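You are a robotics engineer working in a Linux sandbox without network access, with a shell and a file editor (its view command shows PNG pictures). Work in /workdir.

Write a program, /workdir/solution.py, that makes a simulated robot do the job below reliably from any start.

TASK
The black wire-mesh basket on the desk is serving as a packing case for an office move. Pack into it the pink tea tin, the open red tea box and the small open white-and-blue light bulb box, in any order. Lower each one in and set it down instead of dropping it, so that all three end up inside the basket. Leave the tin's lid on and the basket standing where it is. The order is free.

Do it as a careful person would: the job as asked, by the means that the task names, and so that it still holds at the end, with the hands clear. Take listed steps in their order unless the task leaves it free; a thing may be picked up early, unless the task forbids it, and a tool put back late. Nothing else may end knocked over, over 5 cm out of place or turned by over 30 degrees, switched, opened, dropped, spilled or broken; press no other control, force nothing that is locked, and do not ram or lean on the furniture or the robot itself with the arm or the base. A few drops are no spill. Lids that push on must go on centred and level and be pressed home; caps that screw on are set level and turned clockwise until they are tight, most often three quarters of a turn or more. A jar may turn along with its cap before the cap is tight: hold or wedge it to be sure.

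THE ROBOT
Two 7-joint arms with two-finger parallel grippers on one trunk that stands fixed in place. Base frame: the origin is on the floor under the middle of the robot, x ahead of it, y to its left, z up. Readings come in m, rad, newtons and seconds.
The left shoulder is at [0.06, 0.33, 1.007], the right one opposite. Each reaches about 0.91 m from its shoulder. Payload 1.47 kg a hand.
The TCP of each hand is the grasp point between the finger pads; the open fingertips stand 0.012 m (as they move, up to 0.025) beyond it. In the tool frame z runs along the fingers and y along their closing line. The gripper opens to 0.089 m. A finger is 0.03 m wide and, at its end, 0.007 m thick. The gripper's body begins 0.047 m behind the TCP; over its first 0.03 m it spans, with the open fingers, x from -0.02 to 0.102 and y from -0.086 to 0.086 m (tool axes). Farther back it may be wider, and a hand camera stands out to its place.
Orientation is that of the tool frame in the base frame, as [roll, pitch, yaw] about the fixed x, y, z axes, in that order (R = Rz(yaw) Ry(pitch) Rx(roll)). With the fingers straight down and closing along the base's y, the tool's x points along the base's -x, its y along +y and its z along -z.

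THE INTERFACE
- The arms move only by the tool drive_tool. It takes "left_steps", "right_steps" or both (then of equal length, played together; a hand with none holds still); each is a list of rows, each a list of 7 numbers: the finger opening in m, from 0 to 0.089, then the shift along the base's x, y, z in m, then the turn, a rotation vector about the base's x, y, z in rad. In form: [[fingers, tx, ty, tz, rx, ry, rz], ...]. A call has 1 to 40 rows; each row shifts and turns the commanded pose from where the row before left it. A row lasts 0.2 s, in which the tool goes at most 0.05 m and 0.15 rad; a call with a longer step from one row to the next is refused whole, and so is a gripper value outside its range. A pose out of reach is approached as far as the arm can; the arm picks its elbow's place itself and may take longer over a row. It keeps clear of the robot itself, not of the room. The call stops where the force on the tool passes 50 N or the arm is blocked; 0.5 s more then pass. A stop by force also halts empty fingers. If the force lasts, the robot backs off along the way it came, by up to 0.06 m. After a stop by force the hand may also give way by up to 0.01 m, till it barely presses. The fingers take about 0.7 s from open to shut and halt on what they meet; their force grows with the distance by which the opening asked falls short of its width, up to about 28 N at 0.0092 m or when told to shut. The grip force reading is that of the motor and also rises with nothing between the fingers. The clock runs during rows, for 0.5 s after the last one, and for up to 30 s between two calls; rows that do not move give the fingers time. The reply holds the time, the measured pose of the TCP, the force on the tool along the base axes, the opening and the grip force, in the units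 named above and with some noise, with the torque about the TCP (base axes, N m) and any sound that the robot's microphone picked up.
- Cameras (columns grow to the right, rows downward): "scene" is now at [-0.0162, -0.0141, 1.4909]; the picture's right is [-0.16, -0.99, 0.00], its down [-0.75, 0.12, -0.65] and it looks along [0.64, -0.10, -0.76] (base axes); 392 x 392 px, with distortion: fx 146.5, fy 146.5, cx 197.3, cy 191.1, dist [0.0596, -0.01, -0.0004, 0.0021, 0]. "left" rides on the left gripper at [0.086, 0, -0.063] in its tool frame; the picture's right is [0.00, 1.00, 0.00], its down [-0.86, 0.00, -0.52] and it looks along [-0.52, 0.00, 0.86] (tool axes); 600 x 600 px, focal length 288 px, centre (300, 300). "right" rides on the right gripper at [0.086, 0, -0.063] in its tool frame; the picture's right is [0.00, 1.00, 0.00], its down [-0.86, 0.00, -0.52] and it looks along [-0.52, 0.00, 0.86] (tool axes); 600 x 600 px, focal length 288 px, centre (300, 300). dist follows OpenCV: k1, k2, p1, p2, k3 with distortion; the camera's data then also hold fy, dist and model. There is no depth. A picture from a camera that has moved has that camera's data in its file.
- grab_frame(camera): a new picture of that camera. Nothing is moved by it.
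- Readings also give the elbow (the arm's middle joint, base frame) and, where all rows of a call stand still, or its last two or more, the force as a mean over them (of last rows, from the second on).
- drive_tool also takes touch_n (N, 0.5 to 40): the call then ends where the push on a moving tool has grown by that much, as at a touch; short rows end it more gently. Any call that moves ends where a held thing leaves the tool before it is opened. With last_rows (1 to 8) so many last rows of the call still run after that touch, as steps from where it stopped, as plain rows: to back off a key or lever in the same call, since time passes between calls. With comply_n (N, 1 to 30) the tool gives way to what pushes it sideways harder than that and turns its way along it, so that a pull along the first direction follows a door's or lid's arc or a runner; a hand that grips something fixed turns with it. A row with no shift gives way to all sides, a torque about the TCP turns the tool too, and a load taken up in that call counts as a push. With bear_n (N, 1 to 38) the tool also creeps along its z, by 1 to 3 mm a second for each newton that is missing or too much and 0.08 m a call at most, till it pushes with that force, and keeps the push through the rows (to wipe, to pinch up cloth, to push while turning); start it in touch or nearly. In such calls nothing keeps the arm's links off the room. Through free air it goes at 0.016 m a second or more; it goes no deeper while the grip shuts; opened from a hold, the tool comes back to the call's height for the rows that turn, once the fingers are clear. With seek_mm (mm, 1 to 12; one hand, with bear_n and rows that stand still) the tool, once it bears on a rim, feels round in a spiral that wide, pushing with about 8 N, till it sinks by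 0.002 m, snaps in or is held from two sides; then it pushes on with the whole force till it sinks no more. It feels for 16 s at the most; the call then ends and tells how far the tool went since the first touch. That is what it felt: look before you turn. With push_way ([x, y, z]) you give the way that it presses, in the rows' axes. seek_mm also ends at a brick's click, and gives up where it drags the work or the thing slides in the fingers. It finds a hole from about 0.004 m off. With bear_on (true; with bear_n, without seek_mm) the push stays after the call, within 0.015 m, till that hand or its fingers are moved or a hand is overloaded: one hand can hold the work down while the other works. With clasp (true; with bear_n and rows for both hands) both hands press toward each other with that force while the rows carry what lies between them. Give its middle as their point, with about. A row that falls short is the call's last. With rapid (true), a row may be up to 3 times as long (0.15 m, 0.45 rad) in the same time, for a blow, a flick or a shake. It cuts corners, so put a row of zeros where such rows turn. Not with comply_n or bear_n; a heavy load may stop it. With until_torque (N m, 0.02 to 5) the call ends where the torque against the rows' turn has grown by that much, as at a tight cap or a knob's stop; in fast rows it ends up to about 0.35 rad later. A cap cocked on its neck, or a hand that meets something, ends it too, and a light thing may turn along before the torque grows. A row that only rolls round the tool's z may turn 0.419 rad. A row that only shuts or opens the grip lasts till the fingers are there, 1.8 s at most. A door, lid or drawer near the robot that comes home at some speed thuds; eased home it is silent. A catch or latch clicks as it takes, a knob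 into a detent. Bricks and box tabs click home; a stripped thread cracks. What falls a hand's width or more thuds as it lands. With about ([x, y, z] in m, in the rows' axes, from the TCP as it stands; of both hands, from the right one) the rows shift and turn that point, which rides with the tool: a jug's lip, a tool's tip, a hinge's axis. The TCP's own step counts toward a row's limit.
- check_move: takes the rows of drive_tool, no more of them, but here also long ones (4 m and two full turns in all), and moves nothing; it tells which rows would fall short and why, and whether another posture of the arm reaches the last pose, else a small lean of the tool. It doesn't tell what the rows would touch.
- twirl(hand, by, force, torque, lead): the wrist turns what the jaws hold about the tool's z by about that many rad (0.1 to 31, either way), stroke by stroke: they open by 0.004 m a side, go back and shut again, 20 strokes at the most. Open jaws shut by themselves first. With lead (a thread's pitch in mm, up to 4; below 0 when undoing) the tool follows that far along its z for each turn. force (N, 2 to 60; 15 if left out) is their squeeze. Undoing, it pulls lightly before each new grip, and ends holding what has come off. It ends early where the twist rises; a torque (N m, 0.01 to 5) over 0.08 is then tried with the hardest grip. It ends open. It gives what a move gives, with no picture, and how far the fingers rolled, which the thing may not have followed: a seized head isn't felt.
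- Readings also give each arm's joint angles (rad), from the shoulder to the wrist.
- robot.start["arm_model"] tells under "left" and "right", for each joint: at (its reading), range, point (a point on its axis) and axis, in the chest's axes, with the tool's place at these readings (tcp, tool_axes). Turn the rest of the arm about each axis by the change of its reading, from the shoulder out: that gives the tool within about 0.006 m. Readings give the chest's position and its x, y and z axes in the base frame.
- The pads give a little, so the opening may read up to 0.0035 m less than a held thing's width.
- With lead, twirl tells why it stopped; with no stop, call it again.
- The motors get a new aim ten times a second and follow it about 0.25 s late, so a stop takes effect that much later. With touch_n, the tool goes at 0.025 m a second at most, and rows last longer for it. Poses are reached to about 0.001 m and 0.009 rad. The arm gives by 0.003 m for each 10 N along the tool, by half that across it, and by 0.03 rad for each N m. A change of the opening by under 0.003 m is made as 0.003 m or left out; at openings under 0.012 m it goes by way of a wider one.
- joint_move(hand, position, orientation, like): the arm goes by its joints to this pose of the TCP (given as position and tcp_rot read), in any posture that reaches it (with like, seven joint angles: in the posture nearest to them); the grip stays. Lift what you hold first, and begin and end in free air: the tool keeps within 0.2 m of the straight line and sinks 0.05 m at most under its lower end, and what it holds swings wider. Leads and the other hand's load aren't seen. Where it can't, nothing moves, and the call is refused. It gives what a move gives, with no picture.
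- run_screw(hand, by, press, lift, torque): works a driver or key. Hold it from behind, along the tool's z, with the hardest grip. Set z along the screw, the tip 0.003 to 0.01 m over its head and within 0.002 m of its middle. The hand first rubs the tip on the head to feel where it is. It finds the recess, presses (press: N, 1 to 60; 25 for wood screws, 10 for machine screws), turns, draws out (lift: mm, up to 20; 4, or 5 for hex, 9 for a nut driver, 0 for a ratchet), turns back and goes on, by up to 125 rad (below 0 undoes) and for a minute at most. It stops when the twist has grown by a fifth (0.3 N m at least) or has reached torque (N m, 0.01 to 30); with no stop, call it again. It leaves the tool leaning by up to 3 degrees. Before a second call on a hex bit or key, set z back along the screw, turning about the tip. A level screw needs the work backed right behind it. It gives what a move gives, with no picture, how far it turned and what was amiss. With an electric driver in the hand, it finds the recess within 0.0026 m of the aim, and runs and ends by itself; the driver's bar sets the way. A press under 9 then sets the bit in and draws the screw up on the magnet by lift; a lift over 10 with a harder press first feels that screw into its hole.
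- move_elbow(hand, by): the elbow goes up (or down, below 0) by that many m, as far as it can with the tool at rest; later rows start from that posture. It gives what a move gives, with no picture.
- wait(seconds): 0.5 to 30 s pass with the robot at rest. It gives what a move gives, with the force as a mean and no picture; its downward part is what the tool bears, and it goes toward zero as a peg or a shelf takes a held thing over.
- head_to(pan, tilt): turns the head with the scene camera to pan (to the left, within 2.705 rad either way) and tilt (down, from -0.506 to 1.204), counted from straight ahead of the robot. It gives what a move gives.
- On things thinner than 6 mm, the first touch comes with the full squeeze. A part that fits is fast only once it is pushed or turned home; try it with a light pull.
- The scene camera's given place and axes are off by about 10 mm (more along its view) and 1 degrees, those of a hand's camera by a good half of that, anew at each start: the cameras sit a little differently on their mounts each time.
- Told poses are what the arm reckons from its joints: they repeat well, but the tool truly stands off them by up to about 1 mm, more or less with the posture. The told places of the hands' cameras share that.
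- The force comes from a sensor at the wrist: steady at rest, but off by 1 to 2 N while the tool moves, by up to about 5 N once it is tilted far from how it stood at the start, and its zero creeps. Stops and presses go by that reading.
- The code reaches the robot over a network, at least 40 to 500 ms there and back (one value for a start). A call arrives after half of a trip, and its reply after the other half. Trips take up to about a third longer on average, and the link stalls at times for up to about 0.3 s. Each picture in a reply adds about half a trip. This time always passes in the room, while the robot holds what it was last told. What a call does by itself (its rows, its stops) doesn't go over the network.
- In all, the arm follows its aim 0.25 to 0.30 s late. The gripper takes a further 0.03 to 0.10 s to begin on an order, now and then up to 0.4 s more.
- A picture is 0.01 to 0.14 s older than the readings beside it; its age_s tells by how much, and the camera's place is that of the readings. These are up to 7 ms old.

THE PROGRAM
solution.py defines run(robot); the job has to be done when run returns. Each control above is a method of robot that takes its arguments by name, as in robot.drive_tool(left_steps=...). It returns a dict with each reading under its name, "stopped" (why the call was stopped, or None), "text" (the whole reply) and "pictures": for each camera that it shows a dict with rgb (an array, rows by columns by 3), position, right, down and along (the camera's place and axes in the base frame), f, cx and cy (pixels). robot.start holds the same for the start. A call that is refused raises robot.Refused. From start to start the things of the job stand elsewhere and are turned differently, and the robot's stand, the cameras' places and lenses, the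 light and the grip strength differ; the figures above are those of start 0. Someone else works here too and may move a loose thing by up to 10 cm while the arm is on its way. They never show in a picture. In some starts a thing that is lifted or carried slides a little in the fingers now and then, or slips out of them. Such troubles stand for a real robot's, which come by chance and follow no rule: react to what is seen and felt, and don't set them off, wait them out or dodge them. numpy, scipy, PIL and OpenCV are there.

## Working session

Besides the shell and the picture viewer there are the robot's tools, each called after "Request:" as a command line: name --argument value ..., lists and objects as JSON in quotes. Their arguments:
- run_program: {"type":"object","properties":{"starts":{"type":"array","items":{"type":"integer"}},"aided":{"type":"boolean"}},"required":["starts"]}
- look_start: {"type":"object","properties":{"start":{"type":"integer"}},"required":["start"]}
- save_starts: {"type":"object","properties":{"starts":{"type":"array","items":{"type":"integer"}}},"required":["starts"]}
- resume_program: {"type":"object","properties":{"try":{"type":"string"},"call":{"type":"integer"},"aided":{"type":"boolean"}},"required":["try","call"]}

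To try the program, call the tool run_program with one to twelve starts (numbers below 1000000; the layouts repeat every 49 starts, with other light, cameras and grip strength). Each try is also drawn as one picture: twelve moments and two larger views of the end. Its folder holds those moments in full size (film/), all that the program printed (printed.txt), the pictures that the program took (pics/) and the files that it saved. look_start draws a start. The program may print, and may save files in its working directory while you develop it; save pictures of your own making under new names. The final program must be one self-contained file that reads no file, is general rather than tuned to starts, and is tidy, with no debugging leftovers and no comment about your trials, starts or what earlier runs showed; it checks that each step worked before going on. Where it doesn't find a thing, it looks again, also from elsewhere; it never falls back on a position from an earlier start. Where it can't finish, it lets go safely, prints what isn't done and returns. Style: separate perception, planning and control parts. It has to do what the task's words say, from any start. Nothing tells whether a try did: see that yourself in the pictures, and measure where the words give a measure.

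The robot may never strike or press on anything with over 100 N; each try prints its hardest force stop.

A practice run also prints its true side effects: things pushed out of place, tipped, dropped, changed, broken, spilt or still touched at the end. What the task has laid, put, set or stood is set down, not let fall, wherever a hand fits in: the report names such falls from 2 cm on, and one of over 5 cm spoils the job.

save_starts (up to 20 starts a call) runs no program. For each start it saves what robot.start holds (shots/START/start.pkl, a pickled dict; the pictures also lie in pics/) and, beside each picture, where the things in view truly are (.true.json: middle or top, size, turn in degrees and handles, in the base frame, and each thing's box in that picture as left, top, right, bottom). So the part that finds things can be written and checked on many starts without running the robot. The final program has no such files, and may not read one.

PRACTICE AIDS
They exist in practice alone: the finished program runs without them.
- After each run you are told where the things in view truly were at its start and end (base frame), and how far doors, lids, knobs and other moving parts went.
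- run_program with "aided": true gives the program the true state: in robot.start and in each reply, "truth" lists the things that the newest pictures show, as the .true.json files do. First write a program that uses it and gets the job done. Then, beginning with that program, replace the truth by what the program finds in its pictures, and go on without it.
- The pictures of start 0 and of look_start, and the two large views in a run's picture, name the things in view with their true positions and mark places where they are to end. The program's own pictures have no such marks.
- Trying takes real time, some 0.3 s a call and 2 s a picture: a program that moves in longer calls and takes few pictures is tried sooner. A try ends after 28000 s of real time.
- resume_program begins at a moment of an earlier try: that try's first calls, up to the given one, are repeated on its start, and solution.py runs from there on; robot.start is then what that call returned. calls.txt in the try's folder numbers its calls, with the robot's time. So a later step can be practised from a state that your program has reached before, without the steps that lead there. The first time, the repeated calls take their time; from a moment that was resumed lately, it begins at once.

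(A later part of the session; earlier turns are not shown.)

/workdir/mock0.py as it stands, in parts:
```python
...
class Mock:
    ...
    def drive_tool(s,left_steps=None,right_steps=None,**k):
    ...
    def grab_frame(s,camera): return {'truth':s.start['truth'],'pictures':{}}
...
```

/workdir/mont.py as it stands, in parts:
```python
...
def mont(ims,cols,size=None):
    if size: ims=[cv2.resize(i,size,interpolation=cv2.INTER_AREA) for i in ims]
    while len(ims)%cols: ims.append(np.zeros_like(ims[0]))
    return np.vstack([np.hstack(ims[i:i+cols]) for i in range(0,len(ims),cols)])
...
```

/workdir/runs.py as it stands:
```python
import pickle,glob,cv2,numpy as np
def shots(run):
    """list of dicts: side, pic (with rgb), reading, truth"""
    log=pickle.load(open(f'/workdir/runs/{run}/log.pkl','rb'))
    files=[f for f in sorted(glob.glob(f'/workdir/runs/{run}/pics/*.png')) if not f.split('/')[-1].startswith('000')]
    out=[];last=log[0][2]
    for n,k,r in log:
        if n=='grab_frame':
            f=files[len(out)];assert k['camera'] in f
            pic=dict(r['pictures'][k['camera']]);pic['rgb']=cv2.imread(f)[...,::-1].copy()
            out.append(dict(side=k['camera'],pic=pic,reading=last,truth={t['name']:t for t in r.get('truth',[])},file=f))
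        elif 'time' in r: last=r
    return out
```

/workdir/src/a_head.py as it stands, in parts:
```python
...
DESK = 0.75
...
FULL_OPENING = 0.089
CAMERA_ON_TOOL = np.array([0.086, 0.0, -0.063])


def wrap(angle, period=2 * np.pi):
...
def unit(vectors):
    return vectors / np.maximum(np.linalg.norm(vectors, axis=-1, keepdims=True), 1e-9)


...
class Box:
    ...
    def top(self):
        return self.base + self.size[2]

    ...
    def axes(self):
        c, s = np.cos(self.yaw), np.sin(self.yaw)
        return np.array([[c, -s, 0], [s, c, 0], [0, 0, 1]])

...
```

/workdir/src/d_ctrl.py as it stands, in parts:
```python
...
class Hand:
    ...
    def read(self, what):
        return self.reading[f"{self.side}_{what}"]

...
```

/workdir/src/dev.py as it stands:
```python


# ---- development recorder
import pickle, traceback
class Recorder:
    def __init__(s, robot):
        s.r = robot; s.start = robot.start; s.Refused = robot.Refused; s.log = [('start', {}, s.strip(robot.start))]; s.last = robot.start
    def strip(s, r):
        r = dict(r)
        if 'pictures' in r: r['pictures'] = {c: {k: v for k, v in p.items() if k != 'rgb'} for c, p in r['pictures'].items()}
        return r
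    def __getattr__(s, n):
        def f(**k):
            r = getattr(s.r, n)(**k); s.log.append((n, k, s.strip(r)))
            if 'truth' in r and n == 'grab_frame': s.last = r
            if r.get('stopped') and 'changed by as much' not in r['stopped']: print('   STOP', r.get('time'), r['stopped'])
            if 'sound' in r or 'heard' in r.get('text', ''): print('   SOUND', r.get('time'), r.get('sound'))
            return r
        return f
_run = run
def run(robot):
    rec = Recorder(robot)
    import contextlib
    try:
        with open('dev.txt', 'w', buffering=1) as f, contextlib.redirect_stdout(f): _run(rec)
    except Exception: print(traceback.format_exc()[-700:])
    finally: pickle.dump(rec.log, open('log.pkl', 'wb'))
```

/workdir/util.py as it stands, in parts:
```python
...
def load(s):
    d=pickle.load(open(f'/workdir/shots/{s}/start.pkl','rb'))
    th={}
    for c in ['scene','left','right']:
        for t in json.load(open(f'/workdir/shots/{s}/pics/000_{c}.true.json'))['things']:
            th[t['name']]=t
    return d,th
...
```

View /workdir/viz/a.png

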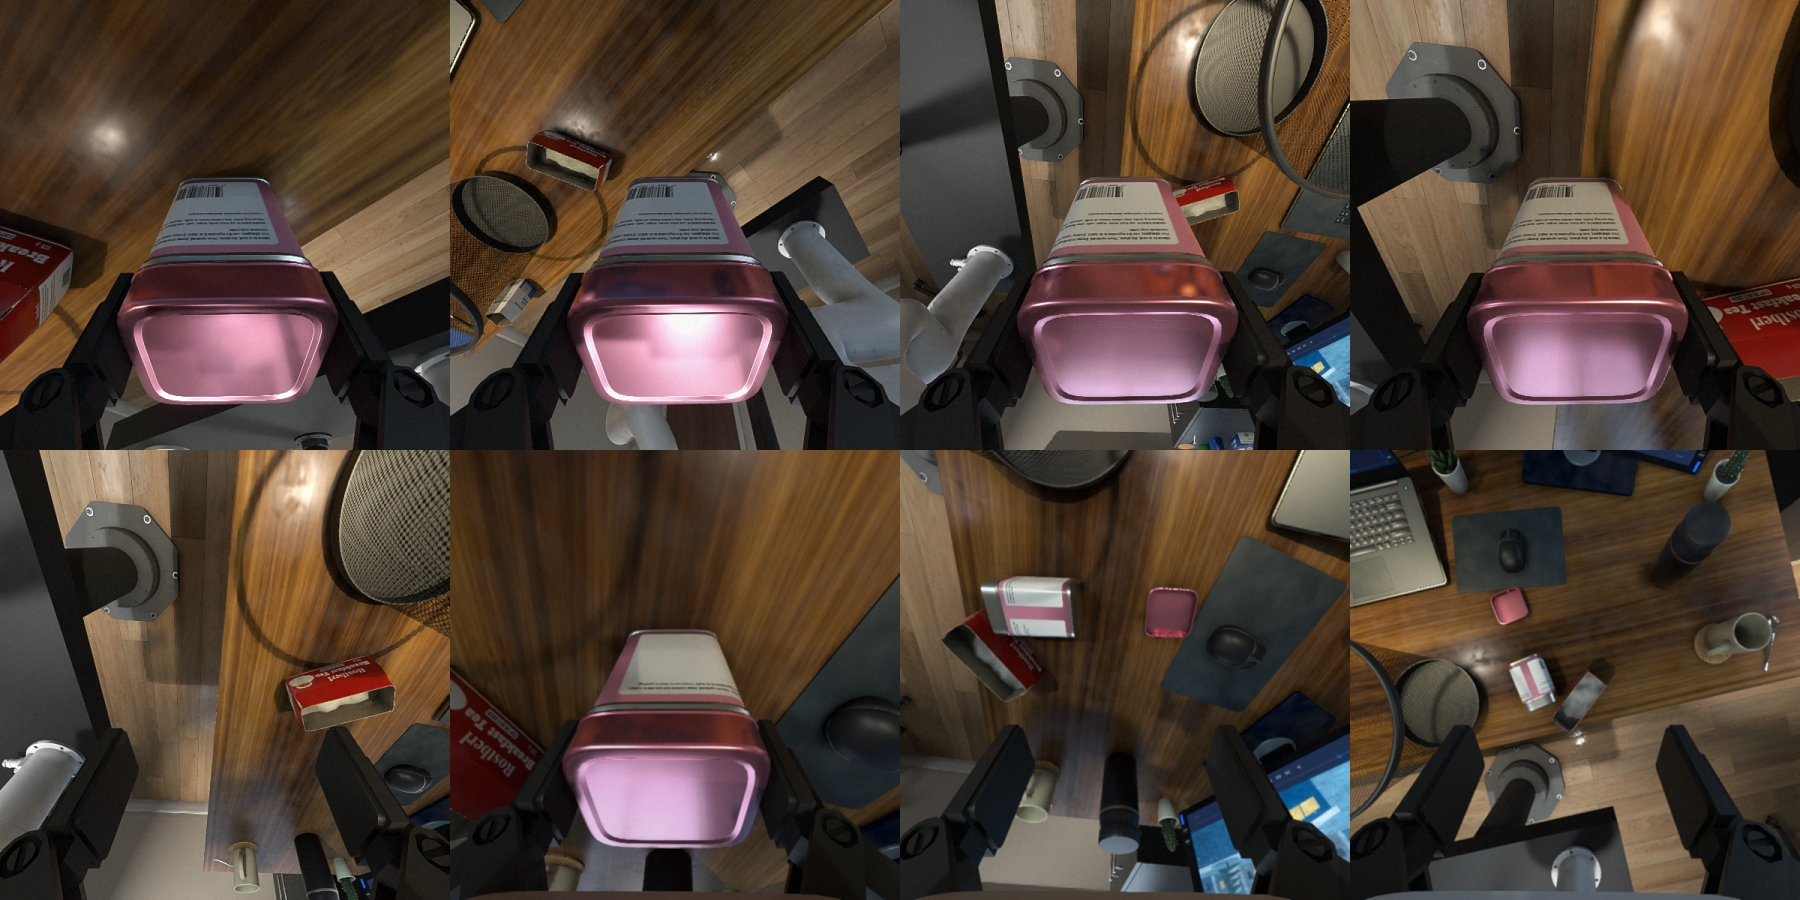

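```bash
cd /workdir; ls runs/007_start12/film; sed -n 18,32p runs/007_start12/calls.txt; cat runs/007_start12/printed.txt | head -20; grep -l "LOST" runs/00[67]*/dev.txt; grep -h -B4 -A8 "LOST" runs/007_start{7,8,11,15,5,9,13,35,39}/dev.txt | cut -c1-250; python3 - <<'E'
import pickle
log=pickle.load(open('/workdir/runs/007_start12/log.pkl','rb'))
for n,k,r in log:
    if 38<r.get('time',0)<43: print(r['text'][:900]);print('--')
E
```

```text
00_0s.png
01_14s.png
02_27s.png
03_38s.png
04_50s.png
05_63s.png
06_80s.png
07_95s.png
08_111s.png
09_125s.png
10_145s.png
11_158s.png
18 25.1 s drive_tool
19 25.1 s grab_frame
20 27.2 s drive_tool
21 33.0 s drive_tool
22 33.1 s grab_frame
23 34.3 s drive_tool
24 34.3 s grab_frame
25 37.0 s drive_tool
26 37.0 s grab_frame
27 38.5 s drive_tool
28 38.5 s grab_frame
29 40.5 s drive_tool
30 42.3 s drive_tool
31 42.4 s grab_frame
32 44.5 s drive_tool
runs/006_start10/dev.txt
runs/006_start2/dev.txt
runs/007_start11/dev.txt
runs/007_start12/dev.txt
tea box attempt 0 right right [ 0.563 -0.581  0.808  0.314  0.   ] 0.038
   closed 122.9 gap 0.0648 F [-0.4, 0.4, 2.1] [-0.05, -0.06, 0.09] rel [-0.0098 -0.0003  0.0204] 0 lean 0
   STOP 126.2 stopped in row 11 (right hand): the held thing left the tool; the commanded pose is now the measured one
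   SOUND 126.2 None
   LOST lift 126.2 [ 0.5619 -0.5811  1.1799] rn about the tool's z of: [4.014, -2.269]
chest position: [-0.0001, -0.0, 1.007]
chest axes: [[1.0, 0.0, 0.0002], [0.0, 1.0, 0.0], [-0.0002, 0.0, 1.0]]
head pan, tilt: [-0.215, 0.693]
heard: thud
stopped in row 11 (right hand): the held thing left the tool; the commanded pose is now the measured one
   lost None [('ea tin', [0.609, -0.169, 0.81], 20.0, 0), ('basket', [0.598, -0.136, 0.895], 63.0, 0), ('ea box', [0.562, -0.585, 0.789], 19.0, 0), ('lb box', [0.573, -0.089, 0.813], 117.0, 0)]
   search None [('ea tin', [0.609, -0.169, 0.81], 20.0, 0), ('basket', [0.598, -0.136, 0.895], 63.0, 0), ('ea box', [0.562, -0.585, 0.789], 19.0, 0), ('lb box', [0.573, -0.089, 0.813], 117.0, 0)]
   search None [('ea tin', [0.609, -0.169, 0.81], 20.0, 0), ('basket', [0.598, -0.136, 0.895], 63.0, 0), ('ea box', [0.562, -0.585, 0.789], 19.0, 0), ('lb box', [0.573, -0.089, 0.813], 117.0, 0), ('lid', [0.609, -0.169, 0.861], 20.0, 0)]
time: 38.5
left_position: [0.3006, 0.4701, 1.2195]
left_tcp_rot: [-3.14, -0.195, 0.298]
left_wrist_force: [-0.1, 0.2, -0.2]
left_mean force: [-0.11, 0.06, -0.12]
left_wrist_torque: [-0.03, -0.02, 0.0]
left_finger_gap: 0.0888
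left_gripper_force: 0.0
left_joint angles: [-0.461, -0.686, -0.056, 1.939, 0.003, 1.695, -0.208]
left_elbow: [-0.071, 0.2678, 1.2671]
right_position: [0.6795, -0.3245, 0.8524]
right_tcp_rot: [-3.14, 0.001, 1.778]
right_wrist_force: [0.1, -0.1, 2.4]
right_mean force: [0.04, -0.05, 1.21]
right_wrist_torque: [0.01, 0.04, 0.01]
right_finger_gap: 0.0813
right_gripper_force: 27.7
right_joint angles: [0.304, 0.654, -0.387, 1.504, 0.269, 1.037, -1.927]
right_elbow: [0.2729, -0.2839, 1.2099]
right joints allow a turn about the tool's z of: [5.411, -1.222]
chest position: [0.0001, 0.0, 1.0067]
chest axes: [[1.0, 0.0, 0.0], [0.0, 1.0, 0.0], [0.0, 0.0, 1.0]]
head pan, tilt: [-0.
--
time: 40.5
left_position: [0.3006, 0.4701, 1.2195]
left_tcp_rot: [-3.14, -0.195, 0.298]
left_wrist_force: [-0.1, 0.0, -0.6]
left_wrist_torque: [0.0, -0.02, -0.01]
left_finger_gap: 0.0888
left_gripper_force: 0.0
left_joint angles: [-0.461, -0.686, -0.056, 1.941, 0.003, 1.695, -0.208]
left_elbow: [-0.071, 0.2678, 1.2671]
right_position: [0.6796, -0.3237, 1.052]
right_tcp_rot: [3.135, 0.002, 1.78]
right_wrist_force: [0.0, -0.3, -0.2]
right_wrist_torque: [0.02, -0.02, 0.0]
right_finger_gap: 0.0
right_gripper_force: 22.9
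right_joint angles: [0.258, 0.578, -0.417, 1.045, 0.223, 1.552, -1.88]
right_elbow: [0.2591, -0.299, 1.226]
right joints allow a turn about the tool's z of: [5.236, -1.222]
chest position: [0.0001, 0.0, 1.0067]
chest axes: [[1.0, 0.0, 0.0], [0.0, 1.0, 0.0], [0.0, 0.0, 1.0]]
head pan, tilt: [-0.11, 0.717]
heard: pop, thud, thud
stopped in row 7 (right hand): the held thing lef
--
time: 42.3
left_position: [0.3006, 0.4701, 1.2195]
left_tcp_rot: [-3.14, -0.195, 0.298]
left_wrist_force: [-0.3, 0.1, -0.1]
left_mean force: [-0.09, -0.05, -0.32]
left_wrist_torque: [0.0, -0.03, -0.01]
left_finger_gap: 0.0888
left_gripper_force: 0.0
left_joint angles: [-0.461, -0.686, -0.056, 1.939, 0.003, 1.695, -0.208]
left_elbow: [-0.071, 0.2678, 1.2671]
right_position: [0.6795, -0.3234, 1.0522]
right_tcp_rot: [3.135, 0.002, 1.778]
right_wrist_force: [0.0, -0.3, 0.0]
right_mean force: [-0.05, -0.22, 0.06]
right_wrist_torque: [0.04, -0.01, 0.0]
right_finger_gap: 0.0888
right_gripper_force: 0.1
right_joint angles: [0.258, 0.576, -0.417, 1.045, 0.223, 1.553, -1.878]
right_elbow: [0.2591, -0.299, 1.226]
right joints allow a turn about the tool's z of: [5.236, -1.222]
chest position: [0.0001, 0.0, 1.0067]
chest axes: [[1.0, 0.0, 0.0], [0.0, 1.0, 0.0], [0.0, 0.0, 1.0]]
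head pan, tilt: [-0.1
--
```

```bash
cd /workdir; cat > exp3.py <<'E'
import numpy as np
DEPTH,SQ=__D__,__S__
def run(robot):
    r=robot.start;z=r['right_position'][2];goal=0.866-DEPTH
    n=int((z-goal)/0.005)+1
    r=robot.drive_tool(right_steps=[[0.089,0,0,(goal-z)/n,0,0,0]]*n,touch_n=3.5);print(r['stopped'],r['right_position'])
    r=robot.drive_tool(right_steps=[[SQ,0,0,0,0,0,0]]*3);print(r['right_finger_gap'],r['right_gripper_force'],r['right_wrist_force'])
    robot.grab_frame(camera='right')
    r=robot.drive_tool(right_steps=[[SQ,0,0,0.0328,0,0,0]]*10);print(r['stopped'],r['right_position'],r['right_finger_gap'],[l for l in r['text'].split('\n') if 'heard' in l])
    r=robot.wait(seconds=1.0);print([l for l in r['text'].split('\n') if 'heard' in l])
    t=robot.grab_frame(camera='right')['truth'];print([(a['name'],a['centre'],a['tilt']) for a in t if a['name'] in('tea tin','lid')])
E
sed 's/__D__/0.028/;s/__S__/0.0/' exp3.py > solution.py
```

```text
(no output)
```

Request:
resume_program --try "007_start12" --call 23 --aided true

```text
start 12: the program ran to its end; ended at 43 s after 6 calls; force stops 0; side effects: tea tin/cap is still touched; picture: runs/008_start12/film.png
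truly, at the start (base frame, m): tea tin middle [0.682, -0.334, 0.806], turned -78.0 degrees; waste paper basket middle [0.561, -0.092, 0.895], turned 51.0 degrees; tea box middle [0.499, -0.433, 0.789], turned -55.0 degrees; light bulb box middle [0.624, 0.344, 0.809], turned 156.0 degrees
truly, at the end (base frame, m): tea tin middle [0.682, -0.334, 1.082], turned -78.0 degrees; waste paper basket middle [0.561, -0.092, 0.895], turned 51.0 degrees; tea box middle [0.499, -0.433, 0.789], turned -55.0 degrees; light bulb box middle [0.624, 0.344, 0.809], turned 156.0 degrees; lid middle [0.682, -0.334, 1.133], turned -78.0 degrees; mouse battery cover middle [0.868, -0.352, 0.778], turned -102.0 degrees; computer mouse middle [0.891, -0.357, 0.764], turned -102.0 degrees; menu mouse button middle [0.917, -0.378, 0.777], slid to -0.0 (shut 0.0, open 0.001); main mouse button middle [0.923, -0.35, 0.778], slid to -0.0 (shut 0.0, open 0.001); scroll wheel middle [0.922, -0.364, 0.778], turned to -0.0 degrees (shut 0.0, open 360.0); mouse mat middle [0.901, -0.349, 0.751], turned -99.0 degrees; flask lid middle [0.75, -0.72, 0.922], turned -90.0 degrees
truly, parts that move: menu mouse button slides from 0 (shut) to 1 (open) mm: -0 at the start, -0 to -0 on the way, -0 at the end; second shift key slides from 0 (shut) to 1 (open) mm: -0 at the start, -0 to -0 on the way, -0 at the end; enter key slides from 0 (shut) to 1 (open) mm: -0 at the start, -0 to -0 on the way, -0 at the end; touchpad slides from 0 (shut) to 1 (open) mm: -0 at the start, -0 to -0 on the way, -0 at the end; backspace key slides from 0 (shut) to 1 (open) mm: -0 at the start, -0 to -0 on the way, -0 at the end; space bar slides from 0 (shut) to 1 (open) mm: -0 at the start, -0 to -0 on the way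, -0 at the end; main mouse button slides from 0 (shut) to 1 (open) mm: -0 at the start, -0 to -0 on the way, -0 at the end; scroll wheel turns from 0 (shut) to 360 (open) degrees: -0 at the start, -0 to -0 on the way, -0 at the end
None [0.6811, -0.324, 0.838]
0.0808 27.8 [0.0, -0.1, 0.1]
None [0.6792, -0.3239, 1.1151] 0.0808 []
[]
[('tea tin', [0.682, -0.334, 1.082], 0), ('lid', [0.682, -0.334, 1.133], 0)]
```

```bash
cd /workdir; sed 's/__D__/0.014/;s/__S__/0.0/' exp3.py > solution.py
```

```text
(no output)
```

Request:
resume_program --try "007_start12" --call 23 --aided true

```text
start 12: the program ran to its end; ended at 42 s after 6 calls; force stops 0; side effects: tea tin/cap is still touched; picture: runs/009_start12/film.png
truly, at the start (base frame, m): tea tin middle [0.682, -0.334, 0.806], turned -78.0 degrees; waste paper basket middle [0.561, -0.092, 0.895], turned 51.0 degrees; tea box middle [0.499, -0.433, 0.789], turned -55.0 degrees; light bulb box middle [0.624, 0.344, 0.809], turned 156.0 degrees
truly, at the end (base frame, m): tea tin middle [0.682, -0.334, 1.068], turned -78.0 degrees; waste paper basket middle [0.561, -0.092, 0.895], turned 51.0 degrees; tea box middle [0.499, -0.433, 0.789], turned -55.0 degrees; light bulb box middle [0.624, 0.344, 0.809], turned 156.0 degrees; lid middle [0.682, -0.334, 1.119], turned -78.0 degrees; mouse battery cover middle [0.868, -0.352, 0.778], turned -102.0 degrees; computer mouse middle [0.891, -0.357, 0.764], turned -102.0 degrees; menu mouse button middle [0.917, -0.378, 0.777], slid to -0.0 (shut 0.0, open 0.001); main mouse button middle [0.923, -0.35, 0.778], slid to -0.0 (shut 0.0, open 0.001); scroll wheel middle [0.922, -0.364, 0.778], turned to -0.0 degrees (shut 0.0,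 open 360.0); mouse mat middle [0.901, -0.349, 0.751], turned -99.0 degrees; flask lid middle [0.75, -0.72, 0.922], turned -90.0 degrees
truly, parts that move: menu mouse button slides from 0 (shut) to 1 (open) mm: -0 at the start, -0 to -0 on the way, -0 at the end; main mouse button slides from 0 (shut) to 1 (open) mm: -0 at the start, -0 to -0 on the way, -0 at the end; scroll wheel turns from 0 (shut) to 360 (open) degrees: -0 at the start, -0 to -0 on the way, -0 at the end; touchpad slides from 0 (shut) to 1 (open) mm: -0 at the start, -0 to -0 on the way, -0 at the end
None [0.6805, -0.3247, 0.8514]
0.0813 27.8 [-0.2, -0.1, 0.2]
None [0.6796, -0.3244, 1.1137] 0.0813 []
[]
[('tea tin', [0.682, -0.334, 1.068], 0), ('lid', [0.682, -0.334, 1.119], 0)]
```

```bash
cd /workdir; grep -h -A12 "^tea tin attempt" runs/00[67]*/dev.txt | grep -E "gap 0.08[01]" | sed 's/.*\(closed\|lifted\|over\|down\).*rel/\1/' | awk '{printf "%s ",$0; if($1=="down")print ""}' | tr -s ' ' | cut -c1-200
cat > solution.py <<'E'
import numpy as np
def run(robot):
    r=robot.start;z=r['right_position'][2];goal=0.866-0.02
    n=int((z-goal)/0.005)+1
    r=robot.drive_tool(right_steps=[[0.089,0,0,(goal-z)/n,0,0,0]]*n,touch_n=3.5)
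    r=robot.drive_tool(right_steps=[[0,0,0,0,0,0,0]]*3)
    r=robot.drive_tool(right_steps=[[0,0,0,0.03,0.01,0,0]]*6)
    r=robot.drive_tool(right_steps=[[0.089,0,0,0,0,0,0]]*3);print(r['stopped'],r['right_position'],r['right_finger_gap'],[l for l in r['text'].split('\n') if 'heard' in l])
    r=robot.wait(seconds=1.0);print([l for l in r['text'].split('\n') if 'heard' in l])
    t=robot.grab_frame(camera='right')['truth'];print([(a['name'],a['centre'],a['tilt']) for a in t if a['name'] in('tea tin','lid')])
E
```

```text
closed [-0.0099 0.0005 0.0467] 0 lean 0 lifted [-0.0093 0. 0.0443] 23 lean 23 over [-0.0096 0.0001 0.047 ] 0 lean 0 down [-0.0104 0.0007 0.0458] 0 lean 0 
closed [-0.0103 0.0001 0.0449] 0 lean 0 closed [-0.0105 0.0003 0.047 ] 0 lean 0 lifted [-0.01 -0.0001 0.0461] 17 lean 17 over [-0.0104 0.0001 0.047 ] 0 lean 0 down [-0.0101 0.0004 0.0461] 0 lean 0 
closed [-0.01 0.0003 0.0454] 0 lean 0 lifted [-0.0101 0.0001 0.0438] 1 lean 0 over [-0.0107 0.0002 0.0444] 16 lean 16 down [-0.0103 0.0005 0.0443] 0 lean 0 
closed [-0.0105 0.0009 0.0457] 0 lean 0 lifted [-0.0105 0.0011 0.0453] 16 lean 16 over [-0.0099 -0.0002 0.0448] 10 lean 10 down [-0.0085 -0.0005 0.0451] 0 lean 0 
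closed [-0.0101 0.0004 0.0457] 0 lean 0 lifted [-0.0093 0.0006 0.0457] 11 lean 11 over [-0.0099 0.0004 0.0463] 8 lean 8 down [-0.0095 -0.0008 0.0445] 0 lean 0 
closed [-0.0095 0.0002 0.0452] 0 lean 0 lifted [-0.0093 -0.0009 0.0452] 1 lean 1 over [-0.0104 -0.002 0.0457] 11 lean 11 down [-0.01 -0.0005 0.0452] 0 lean 0 
closed [-0.0093 -0.0001 0.0466] 0 lean 0 lifted [-0.0091 0.0001 0.0458] 1 lean 0 over [-0.01 0.0002 0.0461] 0 lean 0 down [-0.009 0.0001 0.0456] 0 lean 0 
closed [-0.0104 -0.0004 0.047 ] 0 lean 0 lifted [-0.0095 -0.0005 0.0466] 7 lean 7 over [-0.0082 0.0001 0.0465] 5 lean 5 down [-0.0092 -0.0002 0.0464] 0 lean 0 
closed [-0.0098 0.0006 0.0464] 0 lean 0 closed [-0.0102 -0.0005 0.0461] 0 lean 0 lifted [-0.0109 -0.0007 0.0453] 0 lean 0 over [-0.0108 0.0002 0.0458] 6 lean 6 down [-0.0107 -0.0003 0.0453] 0 lean 0 
closed [-0.0102 0.0003 0.047 ] 0 lean 0 lifted [-0.0098 0.0011 0.0464] 1 lean 1 over [-0.0094 -0.0001 0.0469] 0 lean 0 down [-0.009 0.0002 0.0462] 0 lean 0 
closed [-0.0104 -0.0001 0.0453] 0 lean 0 lifted [-0.0109 0.0002 0.0449] 20 lean 20 over [-0.0112 -0.0008 0.046 ] 2 lean 2 down [-0.011 0.0001 0.0443] 0 lean 0 
closed [-0.0103 0.0003 0.0464] 0 lean 0 lifted [-0.0099 0.0001 0.0452] 0 lean 0 over [-0.0101 0.0001 0.0464] 0 lean 0 down [-0.01 0.0002 0.0457] 0 lean 0 
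closed [-0.0085 -0.0001 0.0472] 0 lean 0 lifted [-0.0077 -0.0001 0.0455] 9 lean 9 over [-0.0074 -0.001 0.0459] 0 lean 0 down [-0.0075 0.0005 0.0457] 0 lean 0 
closed [-0.0099 -0.0009 0.0445] 0 lean 0 lifted [-0.0091 -0.0013 0.044 ] 8 lean 7 over [-0.0099 -0.0005 0.0453] 13 lean 13 down [-0.01 -0.0002 0.0447] 0 lean 0 
closed [-0.0086 -0.0001 0.0465] 0 lean 0 lifted [-0.008 -0.0004 0.0455] 1 lean 0 over [-0.009 -0.0002 0.0463] 0 lean 0 down [-0.0086 0. 0.0454] 0 lean 0 
closed [-0.0109 -0.0002 0.046 ] 0 lean 0 lifted [-0.0108 -0.0003 0.0451] 8 lean 9 over [-0.0105 0.0001 0.046 ] 0 lean 0 down [-0.011 -0. 0.0452] 0 lean 0 
closed [-0.0096 -0.0001 0.0459] 0 lean 0 lifted [-0.0095 0. 0.0457] 8 lean 8 over [-0.0101 0. 0.0454] 2 lean 2 down [-0.0097 0.0003 0.0449] 0 lean 0 
closed [-0.0103 0.0002 0.0449] 0 lean 0 lifted [-0.0105 -0.0001 0.0453] 0 lean 0 over [-0.0097 -0.0002 0.0457] 13 lean 13 down [-0.0101 0.0003 0.0453] 0 lean 0 
closed [-0.0093 0.0002 0.0466] 0 lean 0 lifted [-0.0089 0.0004 0.0443] 11 lean 10 over [-0.0099 0.0001 0.0457] 5 lean 5 down [-0.0097 0.0005 0.0457] 0 lean 0 
```

Request:
resume_program --try "007_start12" --call 23 --aided true

```text
start 12: the program ran to its end; ended at 44 s after 6 calls; force stops 0; side effects: tea tin was dropped, not set down; picture: runs/010_start12/film.png
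truly, at the start (base frame, m): tea tin middle [0.682, -0.334, 0.806], turned -78.0 degrees; waste paper basket middle [0.561, -0.092, 0.895], turned 51.0 degrees; tea box middle [0.499, -0.433, 0.789], turned -55.0 degrees; light bulb box middle [0.624, 0.344, 0.809], turned 156.0 degrees
truly, at the end (base frame, m): tea tin middle [0.656, -0.223, 0.789], turned -53.0 degrees; waste paper basket middle [0.558, -0.081, 0.895], turned 53.0 degrees; tea box middle [0.499, -0.433, 0.789], turned -55.0 degrees; light bulb box middle [0.624, 0.344, 0.809], turned 156.0 degrees; lid middle [0.626, -0.183, 0.791], turned -53.0 degrees; mouse battery cover middle [0.868, -0.352, 0.778], turned -102.0 degrees; computer mouse middle [0.891, -0.357, 0.764], turned -102.0 degrees; menu mouse button middle [0.917, -0.378, 0.777], slid to -0.0 (shut 0.0, open 0.001); main mouse button middle [0.923, -0.35, 0.778], slid to -0.0 (shut 0.0, open 0.001); scroll wheel middle [0.922, -0.364, 0.778], turned to -0.0 degrees (shut 0.0, open 360.0); mouse mat middle [0.901, -0.349, 0.751], turned -99.0 degrees; flask lid middle [0.75, -0.72, 0.922], turned -90.0 degrees
truly, parts that move: menu mouse button slides from 0 (shut) to 1 (open) mm: -0 at the start, -0 to -0 on the way, -0 at the end; main mouse button slides from 0 (shut) to 1 (open) mm: -0 at the start, -0 to -0 on the way, -0 at the end; scroll wheel turns from 0 (shut) to 360 (open) degrees: -0 at the start, -0 to -0 on the way, -0 at the end; touchpad slides from 0 (shut) to 1 (open) mm: -0 at the start, -0 to -0 on the way, -0 at the end
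None [0.6805, -0.3242, 1.0267] 0.0888 ['heard: thud']
[]
[('tea tin', [0.656, -0.223, 0.789], 88), ('lid', [0.626, -0.183, 0.791], 88)]
```

```bash
cd /workdir; cat > ds.py <<'E'
import glob,pickle,os,numpy as np
from runs import shots
RUNS=[r.split('/')[-1] for r in sorted(glob.glob('/workdir/runs/00[67]_*'))]
E
python3 - <<'E'
from ds import *;from mont import mont;import cv2
ims=[]
for r in RUNS:
    S=shots(r)
    ims+=[S[1]['pic']['rgb'][:440,:,::-1],S[6]['pic']['rgb'][:440,:,::-1]]
cv2.imwrite('viz/a.png',mont(ims,6,(330,242)))
print(RUNS)
E
```

```text
['006_start1', '006_start10', '006_start2', '006_start26', '006_start3', '006_start4', '007_start11', '007_start12', '007_start13', '007_start14', '007_start15', '007_start35', '007_start39', '007_start5', '007_start6', '007_start7', '007_start8', '007_start9']
```

View /workdir/viz/a.png

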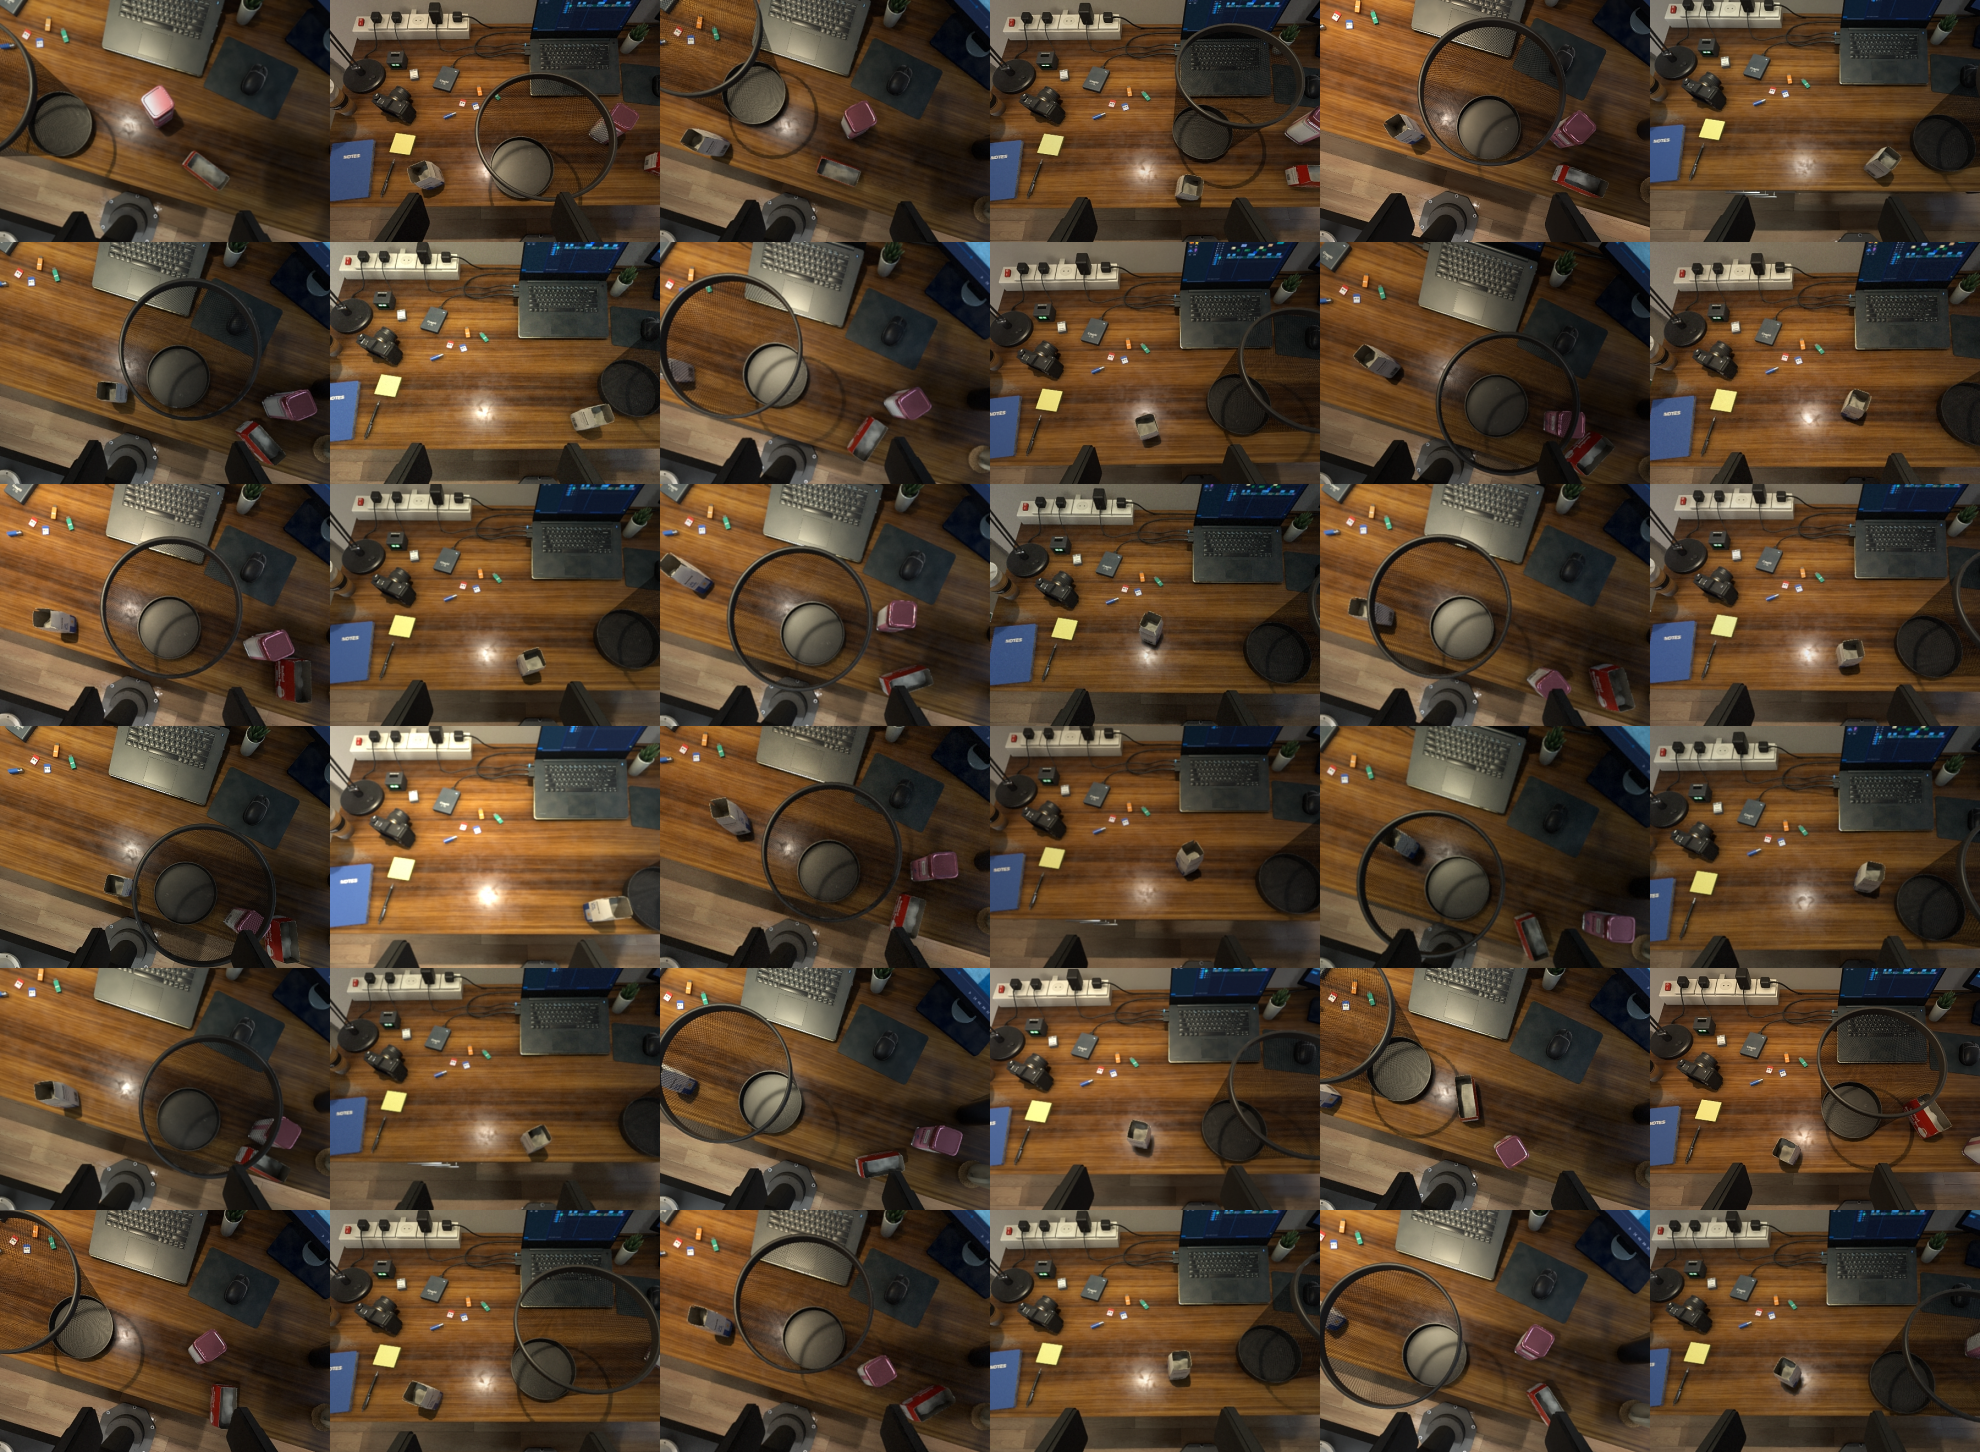

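```bash
cd /workdir; cat > src/b1_view.py <<'E'


# =============================================================================
# Perception
# =============================================================================

DESK_AREA = ((0.30, 1.15), (-1.0, 1.0))
FINGER_OUTLINE = ((0.0, 0.026), (0.009, 0.026), (0.016, -0.015), (0.026, -0.03), (0.046, -0.045), (0.0, -0.045))
PALM_ROW = 520


def plane_points(area, step, z=DESK):
    """A level lattice of points; rows run along x, columns along y."""
    x, y = np.meshgrid(np.arange(*area[0], step), np.arange(*area[1], step), indexing="ij")
    return np.stack([x, y, np.full_like(x, z)], -1)


def pick(image, pixels):
    """An image's values at pixel positions of any shape; zero outside it."""
    flat = pixels.reshape(-1, 2).astype(np.float32)
    padded = np.vstack([flat, np.zeros((-len(flat) % 1024, 2), np.float32)]).reshape(-1, 1024, 2)
    values = cv2.remap(image, padded, None, cv2.INTER_LINEAR).reshape(-1, *image.shape[2:])
    return values[:len(flat)].reshape(pixels.shape[:-1] + image.shape[2:])


def blur(image, sigma):
    return cv2.GaussianBlur(image, (0, 0), sigma)


class View:
    """A hand camera's picture, with the camera's place corrected by its seat on the mount."""

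    def __init__(self, picture, gap=FULL_OPENING):
        self.rgb = picture["rgb"]
        self.focal = picture["f"]
        self.centre = np.array([picture["cx"], picture["cy"]]) - 0.5
        self.told_place = np.array(picture["position"], float)
        self.told_axes = np.stack([picture["right"], picture["down"], picture["along"]], 1)
        self.gap = gap
        self.seat(np.zeros(6))

    def seat(self, mount):
        self.place = self.told_place + self.told_axes @ mount[:3]
        self.axes = self.told_axes @ Rotation.from_rotvec(mount[3:]).as_matrix()

    def project(self, points):
        local = (points - self.place) @ self.axes
        return self.centre + self.focal * local[..., :2] / np.maximum(local[..., 2:], 1e-3)

    def on_desk(self, pixels):
        rays = np.c_[(pixels - self.centre) / self.focal, np.ones(len(pixels))] @ self.axes.T
        return self.place + rays * (DESK - self.place[2]) / np.minimum(rays[:, 2:], -1e-3)

    def from_tool(self, points):
        return self.told_place + (points - CAMERA_ON_TOOL) @ CAMERA_AXES @ self.told_axes.T

    def blank(self, mask, points, margin=3):
        """Clears, in a mask, the outline of a convex body."""
        outline = cv2.convexHull(self.project(points).clip(-3000, 3000).astype(np.int32))
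        cv2.fillConvexPoly(mask, outline, 0)
        cv2.polylines(mask, [outline], True, 0, 2 * margin)

    def past_fingers(self, margin=3):
        """Mask of what the hand itself does not cover."""
        mask = np.ones(self.rgb.shape[:2], np.uint8)
        mask[PALM_ROW:] = 0
        for way in (-1, 1):
            finger = np.array([(x, way * (self.gap / 2 + out), z) for x in (-0.016, 0.016) for out, z in FINGER_OUTLINE])
            self.blank(mask, self.from_tool(finger), margin)
        return mask


def desk_matches(first, second, reach):
    """Pairs of desk points at which two views show the same bit of texture."""
    step, half = 0.002, 9
    points = plane_points(DESK_AREA, step)
    textures, shared = [], np.ones(points.shape[:2], np.uint8)
    for view in (first, second):
        pixels = view.project(points)
        shade = pick(np.log(view.rgb.mean(2, dtype=np.float32) + 8), pixels)
        textures.append(blur(shade, 0.8) - blur(shade, 5))
        shared &= pick(view.past_fingers(25), pixels)
    shared = cv2.erode(shared, np.ones((21, 21), np.uint8), borderValue=0)
    wide = half + reach
    shared[:wide], shared[-wide:], shared[:, :wide], shared[:, -wide:] = 0, 0, 0, 0
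    corners = cv2.goodFeaturesToTrack(textures[0], 150, 0.002, 8, mask=shared, blockSize=9)
    pairs = []
    for col, row in [] if corners is None else corners[:, 0].astype(int):
        fit = cv2.matchTemplate(textures[1][row - wide:row + wide + 1, col - wide:col + wide + 1],
                                textures[0][row - half:row + half + 1, col - half:col + half + 1],
                                cv2.TM_CCOEFF_NORMED)
        i, j = np.unravel_index(fit.argmax(), fit.shape)
        if fit[i, j] > 0.75 and 0 < min(i, j) and max(i, j) < 2 * reach:
            shift = [i + vertex(fit[i - 1:i + 2, j]) - reach, j + vertex(fit[i, j - 1:j + 2]) - reach, 0]
            pairs.append((points[row, col], points[row, col] + step * np.array(shift)))
    return np.array(pairs).reshape(-1, 2, 3)


def vertex(three):
    """Where the parabola through three evenly spaced values peaks, from the middle one."""
    return (three[0] - three[2]) / min(2 * (three[0] - 2 * three[1] + three[2]), -1e-9)


def calibrate(views):
    """A camera's seat on its mount (shift, turn): the one at which its views agree about the desk top."""
    mount = np.zeros(6)
    for reach, tolerances in ((25, (0.01, 0.003, 0.001)), (5, (0.0005,))):
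        matches = []
        for first, second in itertools.combinations(views, 2):
            pairs = desk_matches(first, second, reach)
            matches.append((first, second, first.project(pairs[:, 0]), second.project(pairs[:, 1])))

        def misfit(trial, tolerance):
            for view in views:
                view.seat(trial)
            errors = []
            for first, second, here, there in matches:
                spot = first.on_desk(here)
                error = (second.on_desk(there) - spot)[:, :2]
                across = unit(np.cross(second.place - first.place, spot - first.place)[:, :2])
                errors += [(error * across).sum(1), (error * across[:, ::-1] * [1, -1]).sum(1)]
            errors = np.concatenate(errors) / tolerance
            return np.r_[np.sign(errors) * np.sqrt(np.log1p(errors ** 2)), trial / 0.01]

        for tolerance in tolerances:
            mount = least_squares(misfit, mount, x_scale=0.01, args=(tolerance,), max_nfev=40).x
        for view in views:
            view.seat(mount)
    return mount
E
python3 - <<'E'
import re
s=open('/workdir/src/a_head.py').read()
s=s.replace("CAMERA_ON_TOOL = np.array([0.086, 0.0, -0.063])\n","CAMERA_ON_TOOL = np.array([0.086, 0.0, -0.063])\nCAMERA_AXES = np.array([[0.0, -0.856, -0.517], [1.0, 0.0, 0.0], [0.0, -0.517, 0.856]])\n")
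open('/workdir/src/a_head.py','w').write(s)
E
cat > lib.py <<'E'
import glob
def load_src(parts=('a','b','c')):
    g={}
    src=''.join(open(f).read() for f in sorted(glob.glob('/workdir/src/*.py')) if f.split('/')[-1][0] in parts and f.split('/')[-1]!='dev.py')
    open('/tmp/_src.py','w').write(src)
    import importlib.util,sys
    spec=importlib.util.spec_from_file_location('_src','/tmp/_src.py');m=importlib.util.module_from_spec(spec);sys.modules['_src']=m;spec.loader.exec_module(m)
    return m
E
python3 - <<'E'
import sys;sys.path.insert(0,'/workdir')
from lib import *;from ds import *;import time
from scipy.spatial.transform import Rotation
M=load_src()
S=shots(RUNS[0]);s=S[0];R=Rotation.from_euler('xyz',s['reading']['right_tcp_rot']).as_matrix();v=M.View(s['pic']);print(np.round(R.T@v.told_axes,4),R.T@(v.told_place-s['reading']['right_position']))
out={}
for r in RUNS:
    S=shots(r)
    for side,sub in (('right',S[:4]),('left',S[4:8])):
        t=time.time();m=M.calibrate([M.View(s['pic']) for s in sub]);out[r,side]=m
        print(r,side,np.round(m[:3]*1000,1),np.round(np.degrees(m[3:]),2),round(time.time()-t,1))
pickle.dump(out,open('/workdir/mounts.pkl','wb'))
E
```

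```text
[[ 4.000e-04 -8.553e-01 -5.183e-01]
 [ 1.000e+00 -1.000e-04  8.000e-04]
 [-8.000e-04 -5.182e-01  8.553e-01]] [ 0.08641814  0.00032277 -0.06357532]
006_start1 right [ 3.  -6.   7.3] [-0.36 -0.36  0.5 ] 0.8
006_start1 left [ 3.6  5.  -0.7] [ 0.45 -0.07  0.17] 0.9
006_start10 right [-4.   1.7 -1.2] [ 0.42  0.35 -0.8 ] 1.0
006_start10 left [-4.4  2.2  2.5] [ 0.37 -0.1  -0.29] 0.9
006_start2 right [3.6 5.7 6.8] [-0.26 -0.13  0.49] 1.1
006_start2 left [-1.9  2.8 -1.2] [-0.11 -0.14 -0.65] 1.0
006_start26 right [ 0.2 -1.8 -3.6] [-0.38 -0.49  0.04] 1.1
006_start26 left [-1.  -0.4  0.5] [ 0.03  0.49 -0.26] 1.1
006_start3 right [ 1.5  1.5 -1.5] [-0.42  0.04  0.53] 1.1
006_start3 left [-4.4 -4.2 -4.5] [-0.32 -0.11  0.26] 1.1
006_start4 right [ 5.5  0.2 -0. ] [ 0.08  0.32 -0.43] 1.1
006_start4 left [-0.1 -6.4  4.7] [ 0.05 -0.7  -0.11] 1.1
007_start11 right [ 2.3 -4.6 -7.4] [-0.19 -0.55  0.21] 1.1
007_start11 left [-1.8  2.7  1.9] [ 0.07  0.08 -0.43] 1.1
007_start12 right [ 4.1 -1.   1.9] [-0.16 -0.75  0.2 ] 1.2
007_start12 left [-0.5 -3.5 -2.9] [ 0.57 -0.16 -0.61] 1.2
007_start13 right [ 4.9 -3.1  0.3] [-0.11 -0.26 -0.  ] 1.1
007_start13 left [-4.1  0.   7.8] [-0.48 -0.31 -0.44] 1.1
007_start14 right [-4.1 -3.3 -1.4] [-0.36 -0.35 -0.75] 1.2
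007_start14 left [ 1.2 -3.7 17.9] [-0.26 -0.25  0.22] 1.2
007_start15 right [-1.2 -2.3 -8.3] [-0.01 -0.18  0.28] 1.2
007_start15 left [ 2.8 -4.4  2.6] [ 0.27 -0.23 -0.19] 1.2
007_start35 right [-1.5  0.5  7. ] [ 0.39 -0.03  0.13] 1.2
007_start35 left [ 5.5 -3.  11.5] [-0.05 -0.25  0.06] 1.1
007_start39 right [-0.2  0.5  0.4] [-0.36  0.31 -0.19] 1.2
007_start39 left [ 1.1 -8.8  0.2] [ 0.02 -0.54  0.32] 1.2
007_start5 right [-1.1 -3.8 -9.4] [ 0.17  0.01 -0.85] 1.1
007_start5 left [-1.   2.   2.6] [ 0.03 -0.38 -0.27] 1.2
007_start6 right [-1.6 -1.2  6.1] [-0.52  0.27  0.33] 1.1
007_start6 left [ 0.9 -0.9 -6.1] [-0.3   0.35 -0.16] 1.2
007_start7 right [-1.6  1.7  0.5] [0.12 0.59 0.05] 1.3
007_start7 left [-4.1 -7.2 19. ] [ 0.33  0.08 -0.26] 1.4
007_start8 right [  1.3   0.9 -10.2] [-0.24  0.16 -0.13] 1.2
007_start8 left [2.8 2.9 2. ] [ 0.19 -0.07  0.13] 1.1
007_start9 right [1.1 0.6 2.7] [0.09 0.43 0.09] 1.2
007_start9 left [ 7.6 -1.7 -4.7] [-0.27 -0.47 -0.37] 1.2
```

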